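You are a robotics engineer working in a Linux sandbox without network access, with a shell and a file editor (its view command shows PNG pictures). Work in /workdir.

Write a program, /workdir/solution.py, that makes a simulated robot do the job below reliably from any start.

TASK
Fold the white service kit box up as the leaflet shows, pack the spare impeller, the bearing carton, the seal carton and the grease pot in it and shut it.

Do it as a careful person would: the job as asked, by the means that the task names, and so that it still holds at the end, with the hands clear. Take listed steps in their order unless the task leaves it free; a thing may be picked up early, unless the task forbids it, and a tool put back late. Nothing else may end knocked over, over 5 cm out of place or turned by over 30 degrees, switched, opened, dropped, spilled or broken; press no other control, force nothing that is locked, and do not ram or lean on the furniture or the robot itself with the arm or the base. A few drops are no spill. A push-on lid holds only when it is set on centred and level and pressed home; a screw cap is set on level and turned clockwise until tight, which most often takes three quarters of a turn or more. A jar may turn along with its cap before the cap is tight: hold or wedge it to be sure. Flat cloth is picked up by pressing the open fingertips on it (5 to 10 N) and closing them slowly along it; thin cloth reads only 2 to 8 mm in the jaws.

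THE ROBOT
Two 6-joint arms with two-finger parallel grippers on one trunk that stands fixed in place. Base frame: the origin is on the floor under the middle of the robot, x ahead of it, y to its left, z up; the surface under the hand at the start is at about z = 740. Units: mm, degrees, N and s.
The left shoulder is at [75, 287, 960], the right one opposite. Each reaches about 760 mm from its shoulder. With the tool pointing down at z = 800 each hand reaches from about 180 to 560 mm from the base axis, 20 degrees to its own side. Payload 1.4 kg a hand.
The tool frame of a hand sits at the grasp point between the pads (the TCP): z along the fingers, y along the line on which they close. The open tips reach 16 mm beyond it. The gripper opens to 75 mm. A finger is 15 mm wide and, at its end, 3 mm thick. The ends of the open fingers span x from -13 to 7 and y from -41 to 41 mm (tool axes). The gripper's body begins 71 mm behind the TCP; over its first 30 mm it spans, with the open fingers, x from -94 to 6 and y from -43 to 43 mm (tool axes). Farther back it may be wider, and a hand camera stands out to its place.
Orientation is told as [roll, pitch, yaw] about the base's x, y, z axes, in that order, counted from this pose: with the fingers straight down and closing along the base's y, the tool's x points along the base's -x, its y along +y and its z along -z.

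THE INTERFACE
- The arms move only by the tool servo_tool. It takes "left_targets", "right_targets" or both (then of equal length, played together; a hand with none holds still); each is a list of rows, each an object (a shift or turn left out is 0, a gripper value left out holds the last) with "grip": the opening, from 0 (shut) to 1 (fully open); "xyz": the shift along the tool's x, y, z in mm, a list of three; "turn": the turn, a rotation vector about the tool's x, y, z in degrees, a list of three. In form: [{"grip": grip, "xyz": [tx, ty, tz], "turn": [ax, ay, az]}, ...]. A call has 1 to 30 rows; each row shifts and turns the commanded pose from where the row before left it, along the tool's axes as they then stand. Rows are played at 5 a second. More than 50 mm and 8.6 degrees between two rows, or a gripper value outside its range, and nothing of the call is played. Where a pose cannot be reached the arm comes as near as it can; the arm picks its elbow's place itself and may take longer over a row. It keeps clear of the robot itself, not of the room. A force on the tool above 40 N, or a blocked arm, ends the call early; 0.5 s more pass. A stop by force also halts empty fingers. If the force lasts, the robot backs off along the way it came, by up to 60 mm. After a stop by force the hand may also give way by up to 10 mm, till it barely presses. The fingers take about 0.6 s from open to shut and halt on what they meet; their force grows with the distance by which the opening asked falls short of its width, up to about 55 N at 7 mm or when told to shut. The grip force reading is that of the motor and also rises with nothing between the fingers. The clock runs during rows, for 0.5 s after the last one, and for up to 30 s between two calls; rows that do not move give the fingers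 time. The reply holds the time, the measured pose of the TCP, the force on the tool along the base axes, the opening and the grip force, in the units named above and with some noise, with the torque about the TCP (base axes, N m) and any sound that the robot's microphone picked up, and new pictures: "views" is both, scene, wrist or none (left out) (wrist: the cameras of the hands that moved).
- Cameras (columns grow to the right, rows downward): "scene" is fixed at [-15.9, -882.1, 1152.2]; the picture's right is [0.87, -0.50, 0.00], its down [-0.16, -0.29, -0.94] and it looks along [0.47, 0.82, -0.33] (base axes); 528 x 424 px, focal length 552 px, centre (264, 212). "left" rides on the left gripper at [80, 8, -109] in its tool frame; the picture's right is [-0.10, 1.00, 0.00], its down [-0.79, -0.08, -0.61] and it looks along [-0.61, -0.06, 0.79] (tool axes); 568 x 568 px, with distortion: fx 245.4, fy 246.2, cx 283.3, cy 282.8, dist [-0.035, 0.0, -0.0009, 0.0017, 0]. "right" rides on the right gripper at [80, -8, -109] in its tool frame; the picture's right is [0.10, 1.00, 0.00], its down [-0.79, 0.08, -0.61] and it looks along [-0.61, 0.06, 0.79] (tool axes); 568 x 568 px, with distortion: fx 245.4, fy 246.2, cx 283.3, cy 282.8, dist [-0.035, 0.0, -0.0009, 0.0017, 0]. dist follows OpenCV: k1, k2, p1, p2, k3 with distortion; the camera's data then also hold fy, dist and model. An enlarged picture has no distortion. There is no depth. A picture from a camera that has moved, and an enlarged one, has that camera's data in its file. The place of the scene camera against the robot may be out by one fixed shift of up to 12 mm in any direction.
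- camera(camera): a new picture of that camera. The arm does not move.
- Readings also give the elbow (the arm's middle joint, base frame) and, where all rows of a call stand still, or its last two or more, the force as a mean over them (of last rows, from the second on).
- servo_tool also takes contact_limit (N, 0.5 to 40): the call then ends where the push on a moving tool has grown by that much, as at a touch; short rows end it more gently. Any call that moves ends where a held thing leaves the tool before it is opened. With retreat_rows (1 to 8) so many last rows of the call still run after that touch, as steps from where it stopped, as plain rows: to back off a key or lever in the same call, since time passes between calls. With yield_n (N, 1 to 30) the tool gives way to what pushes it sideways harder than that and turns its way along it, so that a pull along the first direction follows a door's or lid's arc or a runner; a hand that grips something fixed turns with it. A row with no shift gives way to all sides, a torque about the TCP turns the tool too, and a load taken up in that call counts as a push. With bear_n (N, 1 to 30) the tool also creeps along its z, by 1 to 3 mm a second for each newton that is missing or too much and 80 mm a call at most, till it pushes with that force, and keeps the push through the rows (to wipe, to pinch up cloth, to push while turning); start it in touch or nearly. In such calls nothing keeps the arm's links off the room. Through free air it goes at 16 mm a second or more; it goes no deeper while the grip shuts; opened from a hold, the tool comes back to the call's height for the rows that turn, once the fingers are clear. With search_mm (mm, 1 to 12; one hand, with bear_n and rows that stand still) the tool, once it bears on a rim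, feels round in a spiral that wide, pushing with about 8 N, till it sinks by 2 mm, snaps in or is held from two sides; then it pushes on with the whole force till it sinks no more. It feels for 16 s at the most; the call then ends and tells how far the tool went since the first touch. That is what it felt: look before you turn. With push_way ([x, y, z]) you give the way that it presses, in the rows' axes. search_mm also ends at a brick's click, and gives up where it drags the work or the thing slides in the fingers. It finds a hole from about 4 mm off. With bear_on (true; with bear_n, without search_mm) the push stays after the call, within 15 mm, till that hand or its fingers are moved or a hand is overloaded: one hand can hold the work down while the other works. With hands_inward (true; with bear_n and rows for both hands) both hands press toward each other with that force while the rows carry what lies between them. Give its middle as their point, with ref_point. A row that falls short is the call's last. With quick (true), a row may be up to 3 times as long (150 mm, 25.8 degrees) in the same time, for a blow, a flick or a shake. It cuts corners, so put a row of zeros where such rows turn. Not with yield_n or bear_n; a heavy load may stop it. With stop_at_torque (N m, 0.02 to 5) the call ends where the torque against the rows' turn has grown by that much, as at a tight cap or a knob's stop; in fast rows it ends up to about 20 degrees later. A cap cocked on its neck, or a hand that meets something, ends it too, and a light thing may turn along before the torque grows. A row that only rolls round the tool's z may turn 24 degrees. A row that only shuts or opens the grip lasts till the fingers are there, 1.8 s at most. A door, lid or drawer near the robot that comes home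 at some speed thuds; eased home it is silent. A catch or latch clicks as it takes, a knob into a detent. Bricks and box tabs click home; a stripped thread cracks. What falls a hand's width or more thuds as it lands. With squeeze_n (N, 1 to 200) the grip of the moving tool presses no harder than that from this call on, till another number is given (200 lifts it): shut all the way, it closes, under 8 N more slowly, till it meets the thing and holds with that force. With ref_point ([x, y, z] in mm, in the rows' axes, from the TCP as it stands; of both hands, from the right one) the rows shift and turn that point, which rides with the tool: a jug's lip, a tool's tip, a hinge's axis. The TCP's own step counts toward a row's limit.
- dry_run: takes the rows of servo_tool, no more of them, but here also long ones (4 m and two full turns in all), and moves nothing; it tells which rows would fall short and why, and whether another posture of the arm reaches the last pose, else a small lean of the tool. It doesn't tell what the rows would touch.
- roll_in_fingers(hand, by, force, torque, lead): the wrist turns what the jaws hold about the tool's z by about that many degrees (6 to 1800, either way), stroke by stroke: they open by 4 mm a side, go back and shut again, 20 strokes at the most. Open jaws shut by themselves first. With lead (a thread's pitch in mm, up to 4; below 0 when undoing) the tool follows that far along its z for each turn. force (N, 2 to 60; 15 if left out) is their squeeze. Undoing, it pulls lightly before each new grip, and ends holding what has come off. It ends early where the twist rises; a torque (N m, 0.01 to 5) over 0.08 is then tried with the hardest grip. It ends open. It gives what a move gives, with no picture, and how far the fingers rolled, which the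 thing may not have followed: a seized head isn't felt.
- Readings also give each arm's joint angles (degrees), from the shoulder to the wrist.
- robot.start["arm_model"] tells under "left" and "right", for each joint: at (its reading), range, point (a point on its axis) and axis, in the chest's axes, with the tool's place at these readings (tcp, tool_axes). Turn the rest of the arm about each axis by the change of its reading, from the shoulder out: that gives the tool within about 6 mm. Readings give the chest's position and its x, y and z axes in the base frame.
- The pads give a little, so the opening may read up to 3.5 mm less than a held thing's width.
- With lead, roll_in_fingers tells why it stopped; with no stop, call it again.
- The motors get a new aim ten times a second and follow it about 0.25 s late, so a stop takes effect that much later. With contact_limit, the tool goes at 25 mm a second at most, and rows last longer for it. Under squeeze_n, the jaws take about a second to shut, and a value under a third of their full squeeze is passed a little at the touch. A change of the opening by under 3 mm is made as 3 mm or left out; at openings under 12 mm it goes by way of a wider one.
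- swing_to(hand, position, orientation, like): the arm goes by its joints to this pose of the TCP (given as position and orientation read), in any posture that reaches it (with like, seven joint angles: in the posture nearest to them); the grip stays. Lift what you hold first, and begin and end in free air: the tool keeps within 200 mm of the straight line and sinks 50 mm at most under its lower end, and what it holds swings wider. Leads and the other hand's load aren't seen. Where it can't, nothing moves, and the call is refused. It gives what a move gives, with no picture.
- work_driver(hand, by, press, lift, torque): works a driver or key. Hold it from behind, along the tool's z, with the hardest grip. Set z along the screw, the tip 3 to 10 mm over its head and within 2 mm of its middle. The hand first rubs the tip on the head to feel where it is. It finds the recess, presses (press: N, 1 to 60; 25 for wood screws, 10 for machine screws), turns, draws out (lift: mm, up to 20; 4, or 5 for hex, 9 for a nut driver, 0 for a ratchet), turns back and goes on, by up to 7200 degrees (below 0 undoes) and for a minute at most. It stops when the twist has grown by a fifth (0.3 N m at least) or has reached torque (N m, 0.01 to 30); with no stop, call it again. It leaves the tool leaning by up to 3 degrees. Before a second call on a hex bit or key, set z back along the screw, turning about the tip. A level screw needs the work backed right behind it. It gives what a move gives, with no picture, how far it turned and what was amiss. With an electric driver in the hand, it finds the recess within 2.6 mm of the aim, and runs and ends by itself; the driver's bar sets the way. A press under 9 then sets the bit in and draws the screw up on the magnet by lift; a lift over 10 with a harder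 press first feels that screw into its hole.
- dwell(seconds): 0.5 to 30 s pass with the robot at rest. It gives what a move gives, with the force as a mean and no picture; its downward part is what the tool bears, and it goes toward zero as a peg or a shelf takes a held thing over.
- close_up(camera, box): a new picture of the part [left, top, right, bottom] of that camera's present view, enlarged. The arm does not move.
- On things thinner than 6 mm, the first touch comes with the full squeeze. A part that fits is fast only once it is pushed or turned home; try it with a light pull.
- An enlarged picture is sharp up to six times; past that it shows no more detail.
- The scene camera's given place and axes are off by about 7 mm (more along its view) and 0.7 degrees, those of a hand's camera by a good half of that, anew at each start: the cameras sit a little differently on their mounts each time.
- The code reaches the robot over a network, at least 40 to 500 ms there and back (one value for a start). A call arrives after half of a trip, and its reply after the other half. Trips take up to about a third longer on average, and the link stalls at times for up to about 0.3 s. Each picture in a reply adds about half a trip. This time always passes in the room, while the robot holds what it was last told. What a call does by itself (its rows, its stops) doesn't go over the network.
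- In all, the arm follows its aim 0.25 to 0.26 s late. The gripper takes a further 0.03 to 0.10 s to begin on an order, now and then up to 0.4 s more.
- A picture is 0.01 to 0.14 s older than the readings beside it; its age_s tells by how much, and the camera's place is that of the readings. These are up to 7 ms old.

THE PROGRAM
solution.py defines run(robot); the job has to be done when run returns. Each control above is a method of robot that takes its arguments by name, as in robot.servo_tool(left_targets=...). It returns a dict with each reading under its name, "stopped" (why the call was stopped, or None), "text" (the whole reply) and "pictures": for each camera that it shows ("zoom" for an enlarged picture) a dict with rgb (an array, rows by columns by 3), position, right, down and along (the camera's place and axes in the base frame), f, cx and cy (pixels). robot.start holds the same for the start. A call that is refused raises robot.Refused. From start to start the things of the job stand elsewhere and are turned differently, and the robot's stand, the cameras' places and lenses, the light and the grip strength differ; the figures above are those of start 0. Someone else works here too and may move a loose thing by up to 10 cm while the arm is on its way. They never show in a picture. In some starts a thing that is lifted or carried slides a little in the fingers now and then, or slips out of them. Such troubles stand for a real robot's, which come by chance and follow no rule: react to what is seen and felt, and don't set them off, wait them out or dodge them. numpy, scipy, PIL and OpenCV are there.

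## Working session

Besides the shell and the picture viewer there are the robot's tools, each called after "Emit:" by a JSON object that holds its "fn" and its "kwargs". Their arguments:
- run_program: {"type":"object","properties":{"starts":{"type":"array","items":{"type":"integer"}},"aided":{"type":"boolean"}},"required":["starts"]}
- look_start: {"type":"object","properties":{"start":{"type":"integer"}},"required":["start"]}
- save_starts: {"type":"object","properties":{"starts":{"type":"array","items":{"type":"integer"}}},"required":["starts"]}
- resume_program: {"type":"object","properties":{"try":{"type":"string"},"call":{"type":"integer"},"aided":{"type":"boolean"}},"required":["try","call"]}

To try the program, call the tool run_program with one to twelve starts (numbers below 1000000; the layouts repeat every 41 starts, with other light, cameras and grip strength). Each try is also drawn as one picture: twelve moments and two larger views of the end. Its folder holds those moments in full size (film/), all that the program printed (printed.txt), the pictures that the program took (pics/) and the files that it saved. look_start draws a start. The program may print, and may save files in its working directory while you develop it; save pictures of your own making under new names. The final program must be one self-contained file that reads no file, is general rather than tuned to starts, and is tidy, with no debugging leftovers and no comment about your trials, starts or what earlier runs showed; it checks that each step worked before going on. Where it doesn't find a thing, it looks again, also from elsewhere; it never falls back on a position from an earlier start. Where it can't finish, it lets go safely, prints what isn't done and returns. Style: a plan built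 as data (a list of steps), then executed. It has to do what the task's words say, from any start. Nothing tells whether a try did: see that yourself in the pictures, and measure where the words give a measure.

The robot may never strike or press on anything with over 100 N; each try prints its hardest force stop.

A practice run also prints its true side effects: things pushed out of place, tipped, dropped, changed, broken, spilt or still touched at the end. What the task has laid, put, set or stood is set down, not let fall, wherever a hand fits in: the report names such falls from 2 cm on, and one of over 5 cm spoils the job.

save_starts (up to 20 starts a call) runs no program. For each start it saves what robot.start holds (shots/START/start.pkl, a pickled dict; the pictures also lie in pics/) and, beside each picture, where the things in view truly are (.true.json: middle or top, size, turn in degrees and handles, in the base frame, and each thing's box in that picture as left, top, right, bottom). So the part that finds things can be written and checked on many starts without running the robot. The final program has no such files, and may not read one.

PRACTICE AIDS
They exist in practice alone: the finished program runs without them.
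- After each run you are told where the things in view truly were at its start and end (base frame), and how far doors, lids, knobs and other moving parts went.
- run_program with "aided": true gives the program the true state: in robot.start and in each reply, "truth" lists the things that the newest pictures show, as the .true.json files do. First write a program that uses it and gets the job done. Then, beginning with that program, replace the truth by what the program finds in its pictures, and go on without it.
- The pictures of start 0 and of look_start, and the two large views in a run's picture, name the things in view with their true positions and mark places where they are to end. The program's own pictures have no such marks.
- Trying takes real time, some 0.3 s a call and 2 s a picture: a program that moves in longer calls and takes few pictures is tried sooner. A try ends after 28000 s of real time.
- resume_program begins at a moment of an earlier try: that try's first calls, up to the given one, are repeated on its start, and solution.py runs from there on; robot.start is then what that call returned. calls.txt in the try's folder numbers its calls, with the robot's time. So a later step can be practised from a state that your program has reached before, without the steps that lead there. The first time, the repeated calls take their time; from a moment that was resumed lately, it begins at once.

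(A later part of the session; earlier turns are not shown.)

```bash
cd /workdir; cat src/p4_folding.py
```

```text
# --------------------------------------------------------------------------- folding

CREASE_MOMENT = 1.35e-3     # N m for each mm of a crease's length, once it yields
CREASE_YIELD, CREASE_SET = 10.0, 0.56
SETTING_TIME = 5.0          # s for which a fold is held; it then keeps 0.6 of its angle


def rest_after(angle):
    """The angle to which a crease springs back from this one."""
    return CREASE_SET * max(angle - CREASE_YIELD, 0)


def crease_moment(name, rest, angle):
    """The moment that holds a crease at an angle, N m."""
    share = np.clip((angle - rest) / (rest / CREASE_SET + CREASE_YIELD - rest), 0, 1)
    return CREASE_MOMENT * norm(PANEL[name].corners[1] - PANEL[name].corners[0]) * share


def crease_frame(box, name, along):
    """A point on a crease, the ways out to the panel when flat, along the crease and up."""
    panel = PANEL[name]
    out, axis, up = (box.way(way, panel.parent) for way in (panel.out, panel.axis, Z))
    return box.point(panel.hinge, panel.parent) + axis * along, out, axis, up


def edge_spots(name):
    """Places along a crease from which the panel's far edge is straight ahead."""
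    panel = PANEL[name]
    offsets = panel.corners - panel.hinge
    ends = offsets[offsets @ panel.out > panel.width - 0.5] @ panel.axis
    shares = (0.4, 0.6) if name == "inner wall" else (0.2, 0.5, 0.8)
    return [ends.min() + np.ptp(ends) * share for share in shares]


def rolled(out, up, roll, flip, lean):
    """Tool axes that close across a crease, with the hand's top rolled inward and leaned along it."""
    y, z = flip * (out * cosd(roll) + up * sind(roll)), out * sind(roll) - up * cosd(roll)
    return np.c_[cross(y, z), y, z] @ turn(Y, lean)


def lowest_x(axes):
    """The x of the fingertips' end that comes lowest."""
    return 0.5 - 5.5 * np.clip(axes[2, 0] * 10, -1, 1)


def pressing(spots, force, against=np.zeros(3), shape=None):
    """The path and its variants for shut fingers that press the card down at one of these spots."""
    def path(box, spot, heading, ahead, aside):
        axes = tool_axes(np.array([ahead, aside, -1]), turn(Z, heading) @ X)
        aim = Aim(box.point([*spot, CARD]), axes, 0, np.array([lowest_x(axes), 0, TIP]), against - force * Z, shape=shape or {})
        return [aim, aim.backed(55)]
    return path, product(spots, range(0, 360, 45), (-0.2, 0.1, 0.4), (-0.8, -0.4, 0, 0.4, 0.8))


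def twist(work, hold):
    """A margin against the box turning on the table between a push and the hand that holds it."""
    return min(25 * (1 - abs(cross(aim.p - hold[0].p, aim.force)[2]) / (36 * max(-hold[0].force[2], 12))) for aim in work)


class Hold:
    """While it lasts, the helping hand presses the card down, and the working hand is at its first aim."""

    def __init__(self, rig, path, ways, helping, helps):
        self.rig, self.path, self.helping = rig, path, helping
        self.hand, self.way, self.help = rig.choose_pair(path, ways, helping, helps, twist)

    def __enter__(self):
        rig, helper = self.rig, other(self.hand)
        aims = self.path(rig.box, *self.way)
        rig.approach(self.hand, aims[0])
        rig.look(self.hand)
        press, above = self.helping(rig.box, *self.help)[:2]
        rig.travel(helper, above)
        rig.land({helper: press})
        rig.belief.nudged(1.5, 0.4)
        rig.look(self.hand)
        return self

    def __exit__(self, *trouble):
        rig, helper = self.rig, other(self.hand)
        rig.belief.nudged(3, 0.8)
        rig.go(helper, rig.aim[helper].eased(), rig.aim[helper].backed(75), step=20)


def observe(rig, hand, angles):
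    """Look at creases that should have come to rest at about these angles."""
    for name, angle in angles.items():
        rig.belief.expect(name, angle, 25)
    rig.look(hand, sweep=list(angles))


def lift_edge(rig, name, enough=7):
    """Start a fold: one fingertip presses inside the crease, the other squeezes the edge, the hand rolls."""
    width = PANEL[name].width

    def straddle(box, along, flip, roll, press=0.0, lift=0.0, squeeze=False):
        hinge, out, _, up = crease_frame(box, name, along)
        axes, opening = rolled(out, up, roll, flip, 0), FULL_OPENING - (9 + roll / 6) * squeeze
        force = lift * (up * cosd(roll) - out * sind(roll))
        tip = np.array([lowest_x(axes), -flip * (opening / 2 + np.clip(1.5 + roll / 3, 0, 3)), TIP])
        return Aim(hinge - out * (FULL_OPENING - 7 - width) + up * CARD / 2, axes, opening, tip,
                   force - press * up - 5 * squeeze * out, cross(flip * axes[:, 1] * opening / 1000, force), 26 * squeeze)

    def path(box, *way):
        return [straddle(box, *way, 22, 19, 4, True), straddle(box, *way, -3, 20, 0, True), straddle(box, *way, -3).shifted(35 * Z)]

    def at(*state):
        return straddle(box, *way, *state).shifted(off)

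    hand, way = rig.choose(path, product(edge_spots(name), (1, -1)))
    rig.approach(hand, path(rig.box, *way)[-1], rig.sweep(hand, path(rig.box, *way)))
    rig.look(hand)
    for _ in range(6):
        box = rig.box
        off = rig.land({hand: straddle(box, *way, -3.5, 20)})[hand]
        rig.go(hand, at(-3.5, 20, -1, True), rest=3, squeeze_n=7)
        rig.go(hand, at(-3.5, 20, -1, True), rest=3, squeeze_n=10)
        rig.go(hand, at(3, 20, 5, True), swing=1.5)
        for a in (9, 15, 22):
            rig.go(hand, at(a, 20, 4.5, True), swing=0.8)
        rig.go(hand, at(5, 14, 0, True), at(5, 8), at(5).shifted(8 * Z), at(-3).shifted(40 * Z), rest=1)
        rig.belief.nudged(4, 1)
        observe(rig, hand, {name: box.angle(name) + 8})
        if rig.box.angle(name) >= enough:
            break
    rig.go(hand, at(-3).shifted(75 * Z), step=25, squeeze_n=200)


def raise_edge(rig, name, angle, tip=None, thrust=10):
    """Start a fold: the pad of an open finger thrusts against the edge of `tip` and carries it up."""
    tip = tip or name
    width = (PANEL[tip].hinge - PANEL[name].hinge) @ PANEL[name].out + PANEL[tip].width

    def touch(box, along, flip, skew, a, onward=0.0, thrust=0.0, lead=0.0):
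        hinge, out, _, up = crease_frame(box, name, along)
        axes = rolled(out, up, 0.2 * a - 5, flip, 0) @ turn(Z, skew)
        pad = np.array([0.5, flip * FULL_OPENING / 2, TIP - min(width * sind(box.angle(name)) + CARD / 2, 10)])
        force = onward * (up * cosd(a) - out * sind(a)) - thrust * (out * cosd(a) + up * sind(a))
        return Aim(hinge + width * (out * cosd(a + lead) + up * sind(a + lead)), axes, FULL_OPENING, pad, force, shape={name: a})

    def path(box, *way):
        rest = box.angle(name)
        beside = touch(box, *way, rest).shifted(7 * box.way(PANEL[name].out, PANEL[name].parent))
        return [beside.shifted(40 * Z), beside, *[touch(box, *way, a, need, thrust) for a in (rest, angle)]]

    need = crease_moment(name, 0, 90) / width * 1000
    out = rig.box.way(PANEL[name].out)
    with Hold(rig, path, product(edge_spots(tip), (1, -1), (0, -12, 12)), *pressing(behind(name), 2.2 * thrust, 0.35 * thrust * out)) as hold:
        hand, way, box = hold.hand, hold.way, rig.box
        rest, beside = box.angle(name), path(box, *way)[1]
        rig.go(hand, beside.shifted(8 * Z))
        rig.go(hand, replace(beside, force=-1.5 * Z), step=4, rest=1)
        rig.go(hand, touch(box, *way, rest, -1.5, 2), rest=1)
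        rig.go(hand, touch(box, *way, rest, -1, thrust))
        low, a, extra = rig.where(hand)[2] - width * sind(rest), rest, 0.0
        for _ in range(25):
            aim = touch(box, *way, a, need + extra, thrust * min(1, (110 - a) / 80), 300 / width)
            rig.go(hand, aim, step=3)
            before, a = a, np.degrees(np.arcsin(np.clip((rig.where(hand)[2] - low) / width, 0, 1)))
            extra += 0.6 * (a - before < 120 / width)
            if a > angle or (touch(box, *way, a).p - rig.where(hand)) @ out > 25:
                break
        rig.go(hand, rig.here(hand).shifted(5 * out), path(box, *way)[0].shifted(30 * Z))
    observe(rig, hand, {name: rest_after(a)} if name != "back wall" else {name: 2, "lid": rest_after(a)})


def behind(name, backs=(50, 90, 130)):
    """Places on a panel's parent that lie behind its crease."""
    panel, parent = PANEL[name], PANEL[PANEL[name].parent]
    spots = [panel.hinge - panel.out * back + panel.axis * along for back in backs for along in range(-60, 61, 30)]
    return [tuple(spot[:2]) for spot in spots if (spot @ parent.normals.T < (parent.corners * parent.normals).sum(1) - 14).all()]


def pushing(box, name, along, roll, flip, lean, need, depth, opening=0):
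    """A finger whose back touches a panel's outside near its edge; `need` N at the edge turn the panel."""
    panel = PANEL[name]
    out, radial, onward = box.way(panel.out), box.way(panel.out, name), box.way(Z, name)
    angle = (atand(radial[2], radial @ out) + 45) % 360 - 45
    edge = box.point(panel.hinge + panel.axis * along + panel.out * panel.width - Z * CARD / 2, name)
    axes = rolled(out, Z, roll, flip, lean)
    if angle < 90 + roll:       # the edge lies against the finger's back, where only friction carries it up
        p = edge + (out * sind(roll) - Z * cosd(roll)) * depth + flip * axes[:, 1] * (3 + depth / 6)
        slope = min(90 - angle, 9 - roll)
        force = (Z * sind(slope) - out * cosd(slope)) * need / sind(angle + slope)
    else:
        p = edge - radial * depth * 0.8 - onward * (1 + 3.5 * cosd(angle - 90 - roll))
        force = onward * need * panel.width / (panel.width - depth * 0.8)
    return Aim(p, axes, opening, np.array([lowest_x(axes), -flip * opening / 2, TIP]), force)


def fold_over(rig, name, angle, spots):
    """Push a lifted panel over to an angle while the other hand holds its parent down."""
    width = PANEL[name].width

    def path(box, along, flip, lean, first, last):
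        rest, out = box.angle(name), box.way(PANEL[name].out)

        def at(a):
            roll, depth = np.interp(a, (30, 90), (first, last)), np.interp(a, (60, 90), (min(width * sind(rest), 12), 12))
            need = 1100 * crease_moment(name, rest, a + 4) / width
            return replace(pushing(box.folded({name: a}), name, along, roll, flip, lean, need, depth), shape={name: a})
        beside = at(rest).eased().shifted(8 * out)
        pushes = [at(a) for a in np.linspace(rest, angle, 13)]
        back = [at(a).eased() for a in np.linspace(angle, 0.55 * angle, 4)[1:]]
        return [beside.shifted(30 * Z), beside, *pushes, *back, back[-1].shifted(4 * out + 35 * Z)]

    ways = product(edge_spots(name), (1, -1), (-25, 0, 25, 45), np.array([-30, -20]) + max(rig.box.angle(name), 10), (0, 20))
    with Hold(rig, path, ways, *pressing(spots, 20)) as hold:
        hand, aims = hold.hand, path(rig.box, *hold.way)
        rig.go(hand, aims[0], aims[1].shifted(8 * Z), step=15)
        rig.go(hand, replace(aims[1], force=-1.5 * Z), replace(aims[2], force=aims[2].force - Z), step=4, rest=1)
        for k in range(3, 15, 2):
            rig.go(hand, *aims[k:k + 2], step=4)
        rig.wait(SETTING_TIME)
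        rig.go(hand, *aims[-4:], step=15)
    observe(rig, hand, {name: 0.6 * angle})


def twist_ear(rig, name, spots, last=154):
    """Pinch an ear from above and turn it round its crease while the other hand holds the base."""
    ear, side = PANEL[name], PANEL[name].parent

    def path(box, flip, upright, lean, ahead):
        rest = box.angle(name)

        def at(a, opening=CARD, upright=upright):
            shape = {side: upright, name: a}
            bent = box.folded(shape)
            out, top = bent.way(ear.out, name), bent.way(PANEL[side].out, name)
            pinch = bent.point(ear.hinge + ear.out * (32 if flip < 0 else 36) + PANEL[side].out * 2, name)
            axes = tool_axes(-top * cosd(lean) + out * sind(lean), flip * out)
            torque = bent.way(ear.axis, name) * crease_moment(name, rest, a) * (opening == CARD)
            return Aim(pinch, axes, opening, torque=torque, bite=9 * (opening == CARD), shape=shape, touching=(name, side))
        first, final = replace(at(rest + ahead, 60), p=at(rest, 60, box.angle(side)).p, shape={}), at(90, 30, 87)
        return [first.backed(40), first, *[at(a) for a in np.linspace(rest + ahead, last, 6)],
                at(90, upright=87).eased(), final, final.backed(40)]

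    ways = product((1, -1), (78, 85), (-20, 0, 20), (0, 15))
    with Hold(rig, path, ways, *pressing(spots, 12)) as hold:
        hand, aims = hold.hand, path(rig.box, *hold.way)
        rig.go(hand, *aims[:2])
        rig.go(hand, aims[2], rest=3, squeeze_n=30)
        rig.go(hand, *aims[3:-3], swing=7, rest=1)
        rig.wait(SETTING_TIME)
        rig.go(hand, *aims[-3:], swing=8, step=15, squeeze_n=200)
    observe(rig, hand, {name: 0.6 * last, side: 82})


def raise_back(rig, angle=75):
    """Fold the back wall: one hand keeps it flat, the other pinches a side and tips the tray up."""
    def tipped(a):
        return {"back wall": a, "lying": "back wall"}

    def path(box, u, flip, lean):
        def at(a, opening=CARD, lift=0.0):
            bent = box.folded(tipped(a))
            axes = tool_axes(bent.way([0, sind(lean), -cosd(lean)]), bent.way(flip * Y))
            return Aim(bent.point([u, -15, 35]), axes, opening, force=lift * bent.way(Z), bite=9 * (opening == CARD),
                       shape=tipped(a), touching=("left side", "right side"))
        lifting = [at(a, lift=2.5) for a in np.linspace(0, angle, 7)[1:]]
        return [at(0, 30).backed(45), at(0, 30), at(0), *lifting, *[at(a) for a in np.linspace(angle, 0, 5)[1:]], at(0, 30), at(0, 30).backed(45)]

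    ways = product((-96.5, 96.5), (1, -1), (15, 30, 45, 55))
    with Hold(rig, path, ways, *pressing([(u, v) for u in (-15, 15) for v in (112, 122)], 14, shape=tipped(angle))) as hold:
        hand, aims = hold.hand, path(rig.box, *hold.way)
        rig.go(hand, *aims[:2])
        rig.go(hand, aims[2], rest=3, squeeze_n=30)
        for aim in aims[3:9]:
            rig.go(hand, aim, swing=5)
        rig.wait(SETTING_TIME)
        rig.go(hand, *aims[9:11], swing=5)
        rig.go(other(hand), rig.aim[other(hand)].eased(), rig.aim[other(hand)].eased().shifted(70 * Z), step=20)
        rig.go(hand, *aims[11:], swing=5, squeeze_n=200)
    observe(rig, hand, {"back wall": 0.6 * angle, "lid": rig.box.angle("lid")})


def swing_lid(rig, last=165):
    """Put the shut fingers behind the lifted lid and push it up and over, so that both its creases set."""
    def shape(a):
        return {"back wall": min(a, 90), "lid": max(a - 90, 0)}

    def path(box, along, flip, first, lean):
        rest = box.angle("back wall") + box.angle("lid")

        def at(a, off=0.0, force=1.5, deep=1):
            bent = box.folded(shape(a))
            roll, under = np.interp(a, (20, 100, 160), (first, -25, -10)), np.interp(a, (20, 60, 150), (15, 20, 80))
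            gap = max(under * sind(roll + 90 - a), 0) + 4 + off
            axes = rolled(box.way(Y), Z, roll, flip, lean)
            return Aim(bent.point([along, 343 - under * deep, -gap], "flap"), axes, 0, force=bent.way(force * Z, "flap"),
                       shape=shape(a), touching=("flap",))
        back = [replace(at(a, force=0), shape={}, touching=("flap", "lid")) for a in np.linspace(last, 80, 4)[1:]]
        return [at(rest, 12, 0, -1.5), at(rest, 12, 0), *map(at, np.r_[np.linspace(rest, 125, 7), np.linspace(125, last, 4)[1:]]), *back, back[-1].backed(40)]

    ways = product((-45, 0, 45), (1, -1), (-55, -40), (-30, 0, 30))
    with Hold(rig, path, ways, *pressing(product((-45, 0, 45), (-40, -25)), 14, shape=shape(125))) as hold:
        hand, aims = hold.hand, path(rig.box, *hold.way)
        rig.go(hand, *aims[:9], step=15)
    for name, angle in shape(125).items():
        rig.belief.expect(name, angle, 10)
    rig.park(other(hand))
    rig.go(hand, *aims[9:-4], step=15)
    rig.wait(SETTING_TIME)
    rig.go(hand, *aims[-4:], step=20)
    observe(rig, hand, {"back wall": 46, "lid": 40})


def carry(rig, goal):
    """Pinch a standing wall and slide the box to a new place."""
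    change = np.array(goal) - rig.box.place
    change[2] = (change[2] + 180) % 360 - 180

    def path(box, u, v, flip, lean):
        thick = CARD if abs(u) > 90 else 10
        axes = rolled(box.way(X if thick == CARD else Y), Z, 0, flip, lean)
        first = Aim(box.point([u, v, 36]), axes, thick, bite=9, touching=tuple(INDEX))
        aims = []
        for share in np.linspace(0, 1, 5):
            moved = Box(box.place + change * share, box.angles)
            aims.append(replace(first, p=moved.point([u, v, 36]), axes=moved.axes @ box.axes.T @ axes, shape={"place": tuple(moved.place)}))
        before, after = (replace(aim, opening=30, bite=0) for aim in (aims[0], aims[-1]))
        return [before.backed(40), before, *aims, after, after.backed(40)]

    spots = (-96.5, -30), (96.5, -30), (-30, -83.2), (30, -83.2)
    hand, way = rig.choose(path, [(*spot, flip, lean) for spot, flip, lean in product(spots, (1, -1), (-30, 0, 30))])
    aims = path(rig.box, *way)
    rig.approach(hand, aims[0], rig.sweep(hand, aims))
    rig.look(hand)
    aims = path(rig.box, *way)
    rig.go(hand, *aims[:2])
    rig.go(hand, aims[2], rest=3, squeeze_n=30)
    rig.go(hand, *aims[3:-2], step=12, rest=2)
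    rig.belief.x[PLACE] += change
    rig.go(hand, *aims[-2:], squeeze_n=200)
    rig.belief.nudged(4, 3)
    observe(rig, hand, {})


def twist_panel(rig, name, pinches, carried, last):
    """Pinch a panel of the lid and turn it round its crease while the other hand holds the base.

    `pinches` are places on the flat blank; `carried` are the angles by which the lid may give way meanwhile."""
    panel, moving = PANEL[name], (name, "back wall", "lid")

    def path(box, pinch, flip, lean, ahead, given):
        rest = np.array([box.angle(crease) for crease in moving])

        def at(angles, opening=CARD):
            shape = dict(zip(moving, angles))
            bent, inward = box.folded(shape), turn(Z, lean) @ -Y
            axes = tool_axes(bent.way(inward, name), bent.way(flip * cross(inward, Z), name))
            torque = bent.way(panel.axis, name) * crease_moment(name, rest[0], angles[0]) * (opening == CARD)
            return Aim(bent.point([*pinch, CARD / 2], name), axes, opening, torque=torque, bite=9 * (opening == CARD),
                       shape=shape, touching=(name,))
        first, final = rest + [ahead, 0, 0], np.array([last, *(rest[1:] + given * np.array([0.6, 0.4]))])
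        start = replace(at(first, 40), p=at(rest).p, shape={})
        loose = max(0.6 * last, first[0]), *(rest[1:] + final[1:]) / 2
        return [start.backed(35), start, *map(at, np.linspace(first, final, 7)), at(loose).eased(), at(loose, 22), at(loose, 22).backed(30)]

    ways = product(pinches, (1, -1), (-45, -30, -15, 0, 15, 30, 45), (0, 20), carried)
    with Hold(rig, path, ways, *pressing(product((-55, 0, 55), (-45, -10)), 12)) as hold:
        hand, aims = hold.hand, path(rig.box, *hold.way)
        rig.go(hand, *aims[:2])
        rig.go(hand, aims[2], rest=3, squeeze_n=40)
        for aim in aims[3:-3]:
            rig.go(hand, aim, swing=7, persist=2)
        rig.wait(SETTING_TIME)
        rig.go(hand, *aims[-3:], swing=8, step=15, squeeze_n=200, persist=2)
    observe(rig, hand, {name: 0.6 * last, "back wall": rig.box.angle("back wall"), "lid": rig.box.angle("lid")})


def shut_lid(rig):
    """One hand stands the back wall up and lowers the lid; the other holds the front wall as a shoehorn for the flap."""
    def horn(box, u, flip, lean):
        def at(roll, gap, outward=0, down=0):
            return Aim(box.point([u, -78, 54]), rolled(box.way(-Y), Z, -roll, flip, lean), gap,
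                       np.array([0.5, -flip * gap / 2, TIP - 11]), box.way([0, -outward, -down]), touching=tuple(INDEX))
        return [at(45, 27, 0, 4), at(45, 27).shifted(45 * Z), at(35, 30, 0, 1), at(25, 35), at(14, 40), at(14, 40).backed(50)]

    def path(box, along, flip, lean, last):
        back, lid = box.angle("back wall"), box.angle("lid")

        def at(upright, over, reach, push, drag=0.0, off=0.0):
            a, shape = upright + over, {"back wall": upright, "lid": over}
            bent, axes = box.folded(shape), rolled(box.way(Y), Z, np.interp(a, (45, 110, 180), (-60, -45, last)), flip, lean)
            spot = [along, 137.5 + reach, -off - np.interp(a, (45, 90, 160), (8, 4, 0))]
            return Aim(bent.point(spot, "lid"), axes, 0, force=bent.way([0, drag * push, push], "lid"), shape=shape, touching=("lid",))
        reach, low = np.interp(back + lid, (45, 85), (140, 15)), max(back, 42)
        sliding = [at(back + (low - back) * share, lid + 10 * share, reach + (15 - reach) * share, 0.5 + share) for share in (0, 0.33, 0.67, 1)]
        rising = [at(a, lid + 14, 18, np.interp(a, (42, 90), (1, 3.5))) for a in np.linspace(low, 90, 4)[1:]]
        climbing = [at(90, *state, 0.6) for state in ((57, 35, 3.5), (61, 65, 2.5), (63, 95, 2), (64, 115, 2))]
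        closing = [at(90, over, 110, push, 0.2) for over, push in ((63, 4), (66, 7), (72, 8), (78, 8), (82, 9))]
        return [at(back, lid, reach, 0, off=15).backed(35), at(back, lid, reach, 0, off=15), *sliding, *rising, *climbing, *closing,
                at(90, 90, 110, 8, 0.2), at(90, 90, 110, 14, 0.2)]

    with Hold(rig, path, product((-30, 0, 30), (1, -1), (-30, 0, 30), (-30, -15)), horn, product((-25, 0, 25), (1, -1), (-20, 0, 20))) as hold:
        hand, helper, aims = hold.hand, other(hold.hand), path(rig.box, *hold.way)
        horns = horn(rig.box, *hold.help)
        for aim in aims[:14]:
            rig.go(hand, aim, step=8)
        for aim in horns[2:5]:
            rig.go(helper, aim, swing=3)
        for aim in aims[14:-2]:
            rig.go(hand, aim, step=4, rest=1)
        rig.go(helper, horns[5])
    for aim in aims[-2:]:
        rig.go(hand, aim, step=4, rest=2)
    rig.wait(SETTING_TIME)
    for force in (8, 4, 0):
        rig.go(hand, replace(aims[-1], force=-force * Z), rest=1)
    rig.go(hand, aims[-1].eased().shifted(15 * Z), step=5)
    rig.go(hand, aims[-1].eased().shifted(120 * Z + 60 * rig.box.way(Y)), step=20)
    observe(rig, hand, {"back wall": 90, "lid": 90})


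def roll_front(rig, opening=58):
    """Push the front wall up and the inner wall over it, then squeeze the two until the tabs click."""
    names = "front wall", "wall top", "inner wall"

    def straddle(box, along, flip, lean, v, z, gap, roll=0, inner=False, **load):
        """The fingertip outside the wall, or the inner one, is at v and z."""
        axes = rolled(box.way(-Y), Z, roll, flip, lean)
        return Aim(box.point([-along, v, z]), axes, gap, np.array([lowest_x(axes), (0.5 - inner) * flip * gap, TIP]),
                   shape=dict(zip(names, (90, 90, np.interp(z, (14, 52), (90, 10))))), **load)

    def path(box, roll, *way):
        rest, out = [box.angle(name) for name in names], box.way(-Y)

        def push(angles, need):
            shape = dict(zip(names, angles))
            tilt = np.interp(sum(angles), (40, 120), (-10, roll))
            return replace(pushing(box.folded(shape), "inner wall", way[0], tilt, *way[1:], need, 14, opening), shape=shape)
        beside = push(rest, 0).shifted(10 * out)
        rising = [push((a, rest[1] + 4, rest[2] + 3), 2.5) for a in np.linspace(rest[0] + 10, 90, 5)]
        over = [push((88, a, 10), 4) for a in np.linspace(15, 60, 4)]
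        down = [straddle(box, *way, -48, z, 56, inner=True, force=pull * out - 7 * Z) for z, pull in ((59, 2), (49, 1.5), (43, 0))]
        shut = [straddle(box, *way, -88, 7, 10, tilt, force=-5 * Z, bite=10, touching=names) for tilt in (5, -6, 10)]
        return [beside.shifted(40 * Z), beside, *rising, *over, *down, *shut]

    ways = product((0, 10), (-15, 15), (1, -1), (-20, 0, 20))
    with Hold(rig, path, ways, *pressing([(u, v) for u in (-20, 0, 20) for v in (30, 50)], 18)) as hold:
        hand, box, way, aims = hold.hand, rig.box, hold.way[1:], path(rig.box, *hold.way)
        rig.go(hand, *aims[:2])
        for aim in aims[2:-3]:
            rig.go(hand, aim, step=6, persist=3)
        rig.heard = ""
        for down in (3, 10, 16):
            rig.go(hand, straddle(box, *way, -87.5, 6, 31, 5, force=-down * Z), step=5, rest=1, squeeze_n=10, persist=3)
            if rig.where(hand)[2] < TABLE + 11:
                break
        for aim, squeeze in zip(aims[-3:], (45, 45, 8)):
            rig.go(hand, aim, rest=3, squeeze_n=squeeze, persist=3)
        free, top = straddle(box, *way, -95, 10, 24), straddle(box, *way, -83.5, 54, 0)
        rig.go(hand, free, free.backed(58), top.shifted(12 * Z), step=20, squeeze_n=200)
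        rig.go(hand, top, replace(top, force=-18 * Z), step=4, rest=2)
        rig.go(hand, top, top.backed(40), step=15)
    observe(rig, hand, dict.fromkeys(names, 90))


def drag(rig, goal, spots, force=12):
    """Slide the box over the table, pressing it down with both hands."""
    start = rig.box.place
    change = np.array(goal) - start
    change[2] = (change[2] + 180) % 360 - 180
    count = int(max(norm(change[:2]) / 20, abs(change[2]) / 5)) + 1

    def path(box, spot, heading, ahead, aside, count=1):
        axes = tool_axes(np.array([ahead, aside, -1]), turn(Z, heading) @ X)
        points = [Box(start + change * share, box.angles).point([*spot, CARD]) for share in np.linspace(0, 1, count + 1)]
        pull = unit(points[1] - points[0]) * 0.42 * force
        aims = [Aim(p, axes, 0, np.array([lowest_x(axes), 0, TIP]), pull - force * Z) for p in points]
        return [aims[0].eased().shifted(40 * Z), *aims, aims[-1].eased().shifted(40 * Z)]

    ways = [list(product(part, range(0, 360, 90), (-0.2, 0.1, 0.4, 0.7), (-0.4, 0, 0.4))) for part in spots]
    hand, *chosen = rig.choose_pair(path, ways[0], path, ways[1], lambda *_: 99)
    paths = {h: path(rig.box, *way, count) for h, way in zip((hand, other(hand)), chosen)}
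    rig.approach(hand, paths[hand][0])
    rig.travel(other(hand), paths[other(hand)][0])
    rig.move({h: [aims[1].eased(), replace(aims[1], force=-force * Z), *aims[1:-1]] for h, aims in paths.items()}, step=8, rest=2)
    spots = [rig.where(h) for h in paths]
    rig.move({h: [rig.here(h), rig.here(h).shifted(60 * Z)] for h in paths}, step=20)
    before = [aims[1].p for aims in paths.values()]
    turned = atand(*(spots[1] - spots[0])[1::-1]) - atand(*(before[1] - before[0])[1::-1])
    middle = np.mean(spots, 0) + turn(Z, turned) @ (rig.box.origin - np.mean(before, 0))
    rig.belief.x[PLACE] = *middle[:2], start[2] + (turned + 180) % 360 - 180
    rig.belief.nudged(4 + 0.15 * norm(change[:2]), 2 + 0.15 * abs(change[2]))
    for h in paths:
        rig.look(h)
```

```bash
cd /workdir; cat dev/dv.py; cat dev/off.py; cat dev/t17.py; cat dev/lay.py; cat solution.py
```

```text
"""development helpers: counting robot, checkpoints, truth printing, overlays"""
import sys,pickle,os; sys.path.insert(0,'/workdir/dev')
from core import *
import core
np.set_printoptions(precision=1,suppress=True,linewidth=170)
SH={'':'box','right side':'RS','left side':'LS','right front ear':'RFE','left front ear':'LFE','right back ear':'RBE','left back ear':'LBE','front wall':'FW','wall top':'WT','inner wall':'IW','back wall':'BW','lid':'LID','lid flap':'FL','right lid wing':'RW','left lid wing':'LW'}
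PN={'RS':'right side','LS':'left side','RFE':'right front ear','LFE':'left front ear','RBE':'right back ear','LBE':'left back ear','FW':'front wall','WT':'wall top','IW':'inner wall','BW':'back wall','LID':'lid','FL':'flap','RW':'right wing','LW':'left wing'}
def angles(r):
    o={}
    for t in r.get('truth',[]):
        n=t['name'][22:]
        if t['name'].startswith('white') and n in SH: o[SH[n]]=t['now'] if 'now' in t else (*[int(c) for c in t['centre']],int(t['yaw']),t['tilt'])
    return o
class Count:
    def __init__(s,robot,n=0): s._r=robot; s.n=n; s.start=robot.start; s.Refused=robot.Refused; s.last=robot.start; s.shown={}
    def __getattr__(s,k):
        f=getattr(s._r,k)
        def g(**kw):
            s.n+=1; r=f(**kw); s.last=r
            if r.get('stopped') or (k=='servo_tool' and 'short' in r['text']): print('ODD',s.n,r.get('stopped'),[l for l in r['text'].split('\n') if 'short' in l])
            snd=[l for l in r.get('text','').split('\n') if any(w in l for w in ('click','thud','crack','sound','heard'))]
            if snd: print('SOUND',s.n,snd)
            return r
        return g
def show(rig,only=None):
    a=angles(rig.robot.last); old=rig.robot.shown; o=' '.join(f'{k}={v}'.replace(' ','') if k=='box' else f'{k}={v:.0f}' for k,v in sorted(a.items()) if (v!=old.get(k) if k=='box' else abs(v-old.get(k,0))>.9))
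    old.update({k:v for k,v in a.items() if k=='box' or abs(v-old.get(k,0))>.9}); return o
def rep(rig,tag,h=None):
    s=''
    if h: s=f'{rig.box.local(rig.where(h)).round()} e{(rig.box.axes.T@(rig.where(h)-rig.aim[h].p)).round()} F{(rig.box.axes.T@rig.felt(h)).round()} w{rig.opening(h):.0f}'
    print(tag,' '.join(s.replace('.','').split()),show(rig))
def save(rig,name):
    d={k:v for k,v in rig.__dict__.items() if k!='robot'}; d['reply']={k:v for k,v in rig.reply.items() if k!='pictures'}
    pickle.dump((rig.robot.n,d),open(f'/workdir/dev/ck/{name}.pkl','wb')); print('CK',name,os.path.basename(os.getcwd()),'call',rig.robot.n,'t',rig.reply['time'])
def load(robot,name):
    n,d=pickle.load(open(f'/workdir/dev/ck/{name}.pkl','rb')); rig=Rig.__new__(Rig); rig.__dict__=d; rig.robot=Count(robot,n)
    rig.heard=''
    for a in rig.aim.values(): a.__dict__.setdefault('shape',{}); a.__dict__.setdefault('touching',())
    return rig
def fresh(robot):
    rig=Rig(Count(robot)); t=[t for t in robot.start['truth'] if t['name']=='white service kit box'][0]; rig.belief.x[PLACE]=*t['centre'][:2],t['yaw']; return rig
def snap(rig,c=(0,0,30),half=60):
    if not hasattr(rig,'sc'): rig.sc=rig.view('scene')[0]; rig.sc.rgb=None
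    u=rig.sc.project(rig.box.point(c)); x0=np.clip(u[0]-half*1.245,0,528-2.49*half); y0=np.clip(u[1]-half,0,424-2*half)
    rig.robot.close_up(camera='scene',box=[int(x0),int(y0),int(x0+2.49*half),int(y0+2*half)])
_see=Belief.see_box; NV=[0]
def see(self,name,view,q,mount,sweep=()):
    r=_see(self,name,view,q,mount,sweep); im=cv2.resize(np.clip(view.rgb[...,::-1],0,255).astype(np.uint8),None,fx=1.5,fy=1.5)
    if hasattr(view,'marks'):
        for u,g in zip(view.project(view.marks[0]),view.marks[1]): cv2.circle(im,tuple(int(c*1.5+.75) for c in u),1,(0,200,0) if g else (0,0,255),-1)
    os.makedirs('fit',exist_ok=True); NV[0]+=1; cv2.imwrite(f'fit/{NV[0]:03d}_{name}{"" if r else "_X"}.jpg',im); return r
Belief.see_box=see
def park(rig,h): rig.travel(h,Aim(np.array([290,-400.*side_of(h),930]),turn(Z,-15*side_of(h))@DOWN,75))
def calibrate(rig,h):
    s=side_of(h); c=rig.box.point([0,30,0])
    for k,(az,tilt,roll,d) in enumerate(((0,10,0,40),(-60,25,20,-10),(60,25,-25,20),(0,40,0,30),(80,15,25,-20))):
        out=unit((c-shoulder(h))*[1,1,0]); R=turn(cross(out,Z),tilt)@turn(out,roll*s)@tool_axes(-Z,turn(Z,az*s)@-out)
        rig.travel(h,Aim(c-out*(d+30)+Z*100,R,75))
        if k==0: rig.look_at_fingers(h)
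        if not rig.look(h): print('look failed',h,k)
def straddle(B,name,along,d,phi,w,sgn,lean=0,press=0,lift=0,z=0,clamp=False):
    """inner fingertip d inside the crease of `name`, hand rolled inward by phi; sgn=+1: tool y points outward"""
    P=PANELS[INDEX[name]]; o,a,n=(B.way(v,P.parent) for v in (P.out,P.axis,Z)); h=B.point(P.hinge,P.parent)+a*along+n*1.5
    y=o*cosd(phi)+n*sind(phi); zt=o*sind(phi)-n*cosd(phi); R=np.c_[cross(sgn*y,zt),sgn*y,zt]@turn(Y,lean)
    x=0.5+np.clip(-np.sign(R[2,0])*abs(lean),-5.5,5.5)
    at=np.array([x,-sgn*(w/2+np.clip(1.5+phi/3,0,3)),TIP]); F=-zt*lift
    return Aim(h-o*d+n*z,R,w,at,-n*press+F,cross(y*w/1000,F),clamp)
def best_sgn(rig,h,f):
    return max((1,-1),key=lambda s:min(joint_room(rig.belief.link_angles(h,a.tcp,a.axes)) for a in f(s)))
def compliance(rig,h):
    L=chain(h,rig.wished[h]); J=cross(L[2],rig.aim[h].p-L[3])
    return J.T@(J/STIFFNESS[:,None])/1000*np.pi/180
def lead(rig,h,aim,extra,cap=25,gain=0.8,**k):
    rig.go(h,replace(aim,force=aim.force+extra),**k); e=aim.p-rig.where(h)
    extra=extra+gain*np.linalg.solve(compliance(rig,h),e); return extra*min(1,cap/max(norm(extra),1e-6))
import itertools
def margins(rig,h,a,box=None,others=None):
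    q=rig.belief.link_angles(h,a.tcp,a.axes); L=chain(h,q); push=cross(L[2],a.p-L[3])@a.force/1000+L[2]@a.torque
    c=q+push/STIFFNESS*1.1; off=rig.belief.x[SLOT[h]][:6]
    m={'joint':min(joint_room(q),joint_room(c)),'lag':(72-norm(chain(h,c)[0]-L[0]))/2}
    if m['joint']<-10: return m
    sc,rad=arm_capsules(h,c,a.opening); seg,rad=arm_capsules(h,q+off,a.opening); m['body']=min(body_room(sc,rad),body_room(seg,rad))/1.5
    pts=(seg[:,0]+(seg[:,1]-seg[:,0])*np.linspace(0,1,5)[:,None,None]).reshape(-1,3); r=np.tile(rad,5); far=(pts-a.tcp)@a.axes[:,2]<-12
    m['table']=(pts[far,2]-r[far]).min()-TABLE
    m['leaf']=(np.maximum(np.maximum(0.9*(575+0.45*(pts[:,2]-TABLE)-pts[:,0]),pts[:,2]-1020),abs(pts[:,1])-380)-r).min()/1.5
    if box is not None: m['card']=(box.distances(pts[far])-r[far]).min()*2
    if others is not None: m['arm']=min((segment_gaps(s,others[0])-rad[:,None]-others[1]).min() for s in (seg,sc))/2
    return m
def pick(rig,cands,others=None,tag=''):
    """cands: iterable of (key,hand,[(aim,box)])"""
    best=None
    for key,h,path in cands:
        M={}
        for a,b in path:
            for k,v in margins(rig,h,a,b,others).items(): M[k]=min(M.get(k,99),v)
            s=-8*np.log(sum(np.exp(-v/8) for v in M.values()))
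            if best and s<best[0]: break
        else: best=s,key,h,path,M
    print('pick',tag,best[1],best[2],{k:int(v) for k,v in best[4].items() if v<12}); return best[1:4]
def swept(rig,h,aims):
    S=[]
    for a in aims:
        q=rig.belief.link_angles(h,a.tcp,a.axes); L=chain(h,q); push=cross(L[2],a.p-L[3])@a.force/1000
        S+=[arm_capsules(h,q,a.opening),arm_capsules(h,q+push/STIFFNESS,a.opening)]
    return [np.concatenate(p) for p in zip(*S)]
def holder(rig,g,spots,F,others,box=None):
    def c():
        for sp,az,tx,ty in itertools.product(spots,range(0,360,45),(-.2,0,.2,.4),(-.2,0,.2,.4)):
            yield (sp,az,tx,ty),g,[(Aim(rig.box.point([*sp,3]),tool_axes([tx,ty*side_of(g),-1],turn(Z,az)@X),0,force=-F*Z),box or rig.box)]
    return pick(rig,c(),others,'hold')[2][0][0]
def press(rig,g,a):
    b=replace(a,force=0*Z); rig.travel(g,b.shifted(60*Z)); rig.go(g,b,a)
def unpress(rig,g):
    b=replace(rig.aim[g],force=0*Z); rig.go(g,b,b.shifted(70*Z),step=20)
def cmp(rig,tag=''):
    """belief against truth, with a fresh scene picture for the truth"""
    rig.robot.camera(camera='scene'); a=angles(rig.robot.last); B=rig.box; old=rig.robot.shown; o=[]
    for k,v in sorted(a.items()):
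        if k=='box': o.append('d(%.0f,%.0f,%.1f)'%(B.place[0]-v[0],B.place[1]-v[1],(B.place[2]-v[3]+180)%360-180)+f'@{v[0]},{v[1]},{v[3]}'+(f' tilt{v[4]}' if v[4] else '')); continue
        b=B.angle(PN[k])
        if abs(v-old.get(k,0))>1.5 or abs(b-v)>5: o.append(f'{k}={v:.0f}/{b:.0f}'); old[k]=v
    print(f't{rig.reply["time"]:.0f}',tag,*o)
def do(rig,f,*a,**k):
    f(rig,*a,**k); cmp(rig,f.__name__+' '+(a[0] if a and isinstance(a[0],str) else ''))
BASE=[(u,v) for u in (-35,0,35) for v in (-55,55)]
LID=[(u,v) for u in (-30,30) for v in (170,200)]
EARH=[(u,v) for u in (-40,40) for v in (-120,-50,50,120)]
DRAG=[[(u,v) for u in (-50,0,50) for v in (-120,-50)],[(u,v) for u in (-50,0,50) for v in (160,220)]]
_play=Rig.play; LAST={}
def play(self,poses,rows_per_call,*pa,**o):
    try: _play(self,poses,rows_per_call,*pa,**o)
    finally:
        if isinstance(self.robot,Count):
            B=self.box; s=f'{self.robot.n} {sys._getframe(3 if sys._getframe(2).f_code.co_name=="go" else 2).f_code.co_name[:9]}'
            for h in poses:
                a=self.aim[h]; p,R=self.pose(h); f=lambda v:','.join(f'{c:.0f}' for c in v)
                s+=f' {h[0]}@{f(B.local(self.where(h)))} e{f(B.axes.T@(self.where(h)-a.p))} r{f(B.axes.T@rotvec(R@a.axes.T))} F{f(B.axes.T@self.felt(h))} w{self.opening(h):.0f}/{self.reply[h+"_finger_force"]:.0f}'
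            for k,v in angles(self.robot.last).items():
                if k=='box':
                    if k not in LAST or max(abs(np.subtract(v,LAST[k])))>1.5: s+=f' box{f(v)}'; LAST[k]=v
                elif abs(v-LAST.get(k,0))>1.2: s+=f' {k}={v:.0f}'; LAST[k]=v
            pickle.dump((self.robot.n,{h:(poses[h][-1][:2],self.read_pose(h),self.felt(h),self.reply[h+'_ft_torque'],self.heading[h].copy(),self.aim[h].force) for h in poses},self.reply['stopped']),open('raw.pkl','ab'))
            open('log.txt','a').write(s.replace('-0,','0,').replace('-0 ','0 ')+'\n')
Rig.play=play
_cp=Rig.choose_pair; _ch=Rig.choose
def cp(self,*a): r=_cp(self,*a); open('log.txt','a').write(f'  pair {r}\n'.replace('np.float64','')); return r
def ch(self,*a): r=_ch(self,*a); open('log.txt','a').write(f'  choose {r}\n'.replace('np.float64','')); return r
Rig.choose_pair=cp; Rig.choose=ch

_ob=core.observe; CHEAT=True
def ob(rig,hand,ang):
    if CHEAT:
        for k,v in ang.items(): rig.belief.expect(k,v,10)
        rig.robot.camera(camera='scene')
        for k,v in angles(rig.robot.last).items():
            if k=='box': rig.belief.x[PLACE]=*v[:2],v[3]; rig.belief.nudged(2,1)
            else: rig.belief.expect(PN[k],v,.5)
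        rig.look(hand); return
    _ob(rig,hand,ang); open('log.txt','a').write('  seen '+' '.join(f'{k}={rig.box.angle(k):.0f}' for k in ang)+'\n')
core.observe=ob
def steps(rig,*plan):
    for f,*a in plan:
        try:
            if isinstance(f,str): save(rig,f)
            else: do(rig,f,*a)
        except Trouble as t:
            print('TROUBLE',f.__name__,a[:1],t); return False
    return True

def goto(rig,goal):
    for _ in range(3):
        d=np.subtract(goal,rig.box.place); d[2]=(d[2]+180)%360-180
        if abs(d[0])<7 and abs(d[1])<20 and abs(d[2])<4: return
        drag(rig,rig.box.place+d*1.12,DRAG); core.observe(rig,'left',{})
TRAY=list(product((-30,30),(-30,20)))
def wing(rig,n,t,c=(-20,0,20)): twist_panel(rig,n+' wing',[((123 if n=='right' else -123),274)],c,t)
def flap(rig,t,c=(-20,-40,-60)): twist_panel(rig,'flap',[(u,329) for u in (-40,40)],c,t)
def filming(rig,fn,where,half=40):
    """scene close-up round the working point after each call made by fn"""
    old=Rig.play
    def p(self,poses,*a,**k):
        old(self,poses,*a,**k)
        if fn in (sys._getframe(3).f_code.co_name,sys._getframe(2).f_code.co_name): snap(self,where(self),half)
    Rig.play=p
_mg=Rig.margins; SLACK={}
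def mg(self,*a):
    m=_mg(self,*a); return {k:v+SLACK.get(k,0) for k,v in m.items()}
Rig.margins=mg
"""offline rig for feasibility scans"""
import sys; sys.path.insert(0,'/workdir/dev')
from core import *
import core,pickle,time
np.set_printoptions(precision=1,suppress=True,linewidth=170)
class Done(Exception): pass
class FakeRobot:
    start=pickle.load(open('/workdir/shots/0/start.pkl','rb'))
class OffRig(Rig):
    def choose(s,path,ways,hands=HANDS):
        b=s.rank(path,ways,hands); raise Done((b[0][0],b[0][1],b[0][2],b[0][4]) if b else None)
    def choose_pair(s,path,ways,helping,helps,m):
        try: h,w,hp=Rig.choose_pair(s,path,ways,helping,helps,m)
        except Trouble: raise Done(None)
        a=s.rank(path,[w],[h])[0]; b=s.rank(helping,[hp],[other(h)])[0]; gap=arm_room(s.sweep(h,a[3]),s.sweep(other(h),b[3]))
        raise Done((soft_min([a[0],b[0],gap/2]),h,(w,hp),{**a[4],**{'H'+k:v for k,v in b[4].items()},'gap':gap/2,'twist':m(a[3],b[3])}))
def probe(place,angles,f,*args):
    rig=OffRig(FakeRobot); rig.belief.x[PLACE]=place
    for k,v in angles.items(): rig.belief.expect(k,v,1)
    try: f(rig,*args)
    except Done as d: return d.args[0]
def brief(r):
    if r is None: return 'X'
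    k=min(r[3],key=r[3].get); return f'{r[1][0]}{r[3][k]:.0f}{k[:3]}'
def diag(place,angles,f,*args):
    """best way with negative margins allowed, and where it is worst"""
    class D(OffRig):
        def one(s,path,ways,hands):
            out=[]
            for hand in hands:
                best=None
                for w in ways:
                    aims=path(s.box,*w); ms=[s.margins(hand,a,s.box.folded(a.shape)) for a in aims]
                    least={}
                    for i,m in enumerate(ms):
                        for k,v in m.items():
                            if v<least.get(k,(99,))[0]: least[k]=(round(v),i)
                    sc=soft_min(v[0] for v in least.values())
                    if best is None or sc>best[0]: best=(round(sc),hand[0],tuple(round(c) if np.isscalar(c) and abs(c)>=1 else c for c in w),{k:v for k,v in least.items() if v[0]<10})
                out.append(best)
            return out
        def choose(s,path,ways,hands=HANDS): raise Done(s.one(path,list(ways),hands))
        def choose_pair(s,path,ways,helping,helps,m): raise Done(s.one(path,list(ways),HANDS)+['H']+s.one(helping,list(helps)[::3],HANDS))
    rig=D(FakeRobot); rig.belief.x[PLACE]=place
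    for k,v in angles.items(): rig.belief.expect(k,v,1)
    try: f(rig,*args)
    except Done as d: print(args[0] if args else f.__name__,*d.args[0])
def solo(place,angles,f,*args):
    class D(OffRig):
        def choose(s,path,ways,hands=HANDS): raise Done(s.rank(path,ways,hands))
        def choose_pair(s,path,ways,helping,helps,m): raise Done(s.rank(path,ways))
    rig=D(FakeRobot); rig.belief.x[PLACE]=place
    for k,v in angles.items(): rig.belief.expect(k,v,1)
    try: f(rig,*args)
    except Done as d:
        if not d.args[0]: return 'X'.ljust(8)
        _,h,w,_,m=d.args[0][0]; k=min(m,key=m.get); return f'{h[0]}{m[k]:.0f}{k[:3]}'.ljust(8)
def fromck(name):
    n,d=pickle.load(open(f'/workdir/dev/ck/{name}.pkl','rb')); b=d['belief']; return b
def probe2(belief,angles,f,*args):
    import copy
    rig=OffRig(FakeRobot); rig.belief=copy.deepcopy(belief)
    for k,v in angles.items(): rig.belief.expect(k,v,1)
    try: f(rig,*args)
    except Done as d:
        r=d.args[0]; print(f.__name__,args[:2],r and str((round(r[0]),r[1:3],{k:int(v) for k,v in r[3].items() if v<15})).replace('np.float64',''))
from off import *
import dv
S={'left side':89,'right side':89,'front wall':90,'wall top':81,'inner wall':98,**{n:90 for n in INDEX if 'ear' in n}}
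def T(ang,f,*a,place=(385,31,181)):
    r=probe(place,{**S,**ang},f,*a); print(f.__name__,a,r and (round(r[0]),r[1:3],{k:int(v) for k,v in r[3].items() if v<15}))
    if not r: diag(place,{**S,**ang},f,*a)
if __name__=='__main__':
  T({'back wall':22},stand_back)
  B={'back wall':48}
  T(B,dv.wing,'left',115);T(B,dv.wing,'right',115);T({**B,'left wing':68},dv.wing,'left',152);T({**B,'right wing':68},dv.wing,'right',152);T({**B,'right wing':90,'left wing':90},dv.flap,145)
import sys; sys.path.insert(0,'/workdir/dev')
from lib import *
import json,glob
def truth(s):
    T={}
    for f in glob.glob(f'/workdir/shots/{s}/pics/*.true.json'):
        d=json.load(open(f))
        for t in (d if isinstance(d,list) else d['things']): T[t['name']]=t
    return T
def ortho(pics,x0=0,x1=900,y0=-650,y1=650,px=3,z=740):
    xs=np.arange(x1,x0,-px); ys=np.arange(y1,y0,-px); P=np.stack([*np.meshgrid(xs,ys,indexing='ij'),np.full((len(xs),len(ys)),z)],-1).astype(float)
    out=np.zeros((len(xs),len(ys),3),np.uint8)
    for pic in pics:
        u=proj(pic,P).astype(np.float32); d=P-pic['position']; ok=(d@pic['along']>np.linalg.norm(d,axis=-1)*.5)&(u.min(-1)>0)&(u[...,0]<pic['rgb'].shape[1]-1)&(u[...,1]<pic['rgb'].shape[0]-1)
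        im=cv2.remap(np.asarray(pic['rgb'],np.uint8),u[...,0],u[...,1],cv2.INTER_LINEAR); ok&=(im.max(-1)>75)|(out.max(-1)==0); out[ok]=im[ok]
    return out
if __name__=='__main__':
    for s in range(40):
        T=truth(s); b=T.get('white service kit box')
        if not b: print(s,'no box'); continue
        R=rot(Z,b['yaw']); c=np.array(b['centre']); o=''
        for n,t in sorted(T.items()):
            if not n.startswith('white') and 'centre' in t: o+=f" {n[:4]}{(R.T@(np.array(t['centre'])-c))[:2].round().astype(int).tolist()}"
        print(s,c[:2],b['yaw']%360,'robot',(R.T@-c)[:2].round(),o.replace(', ',','))
    ims=[]
    for s in (0,2,5,7,9,11):
        st=pickle.load(open(f'/workdir/shots/{s}/start.pkl','rb')); im=ortho([st['pictures'][k] for k in ('scene','left','right')]).copy()
        for x in range(100,900,100): cv2.line(im,(0,(900-x)//3),(8,(900-x)//3),(255,255,0))
        cv2.putText(im,str(s),(12,20),0,.6,(255,255,0)); ims.append(im[...,::-1])
    cv2.imwrite('/workdir/view/a.png',np.vstack([np.hstack(ims[:3]),np.hstack(ims[3:])]))
import sys; sys.path.insert(0,'/workdir/dev')
from dv import *
def run(robot):
    rig=load(robot,'flap60')
    filming(rig,'shut_lid',lambda r:(0,-20,60),62)
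    steps(rig,(shut_lid,)); rig.wait(20); cmp(rig); snap(rig,(0,0,70),55)
```

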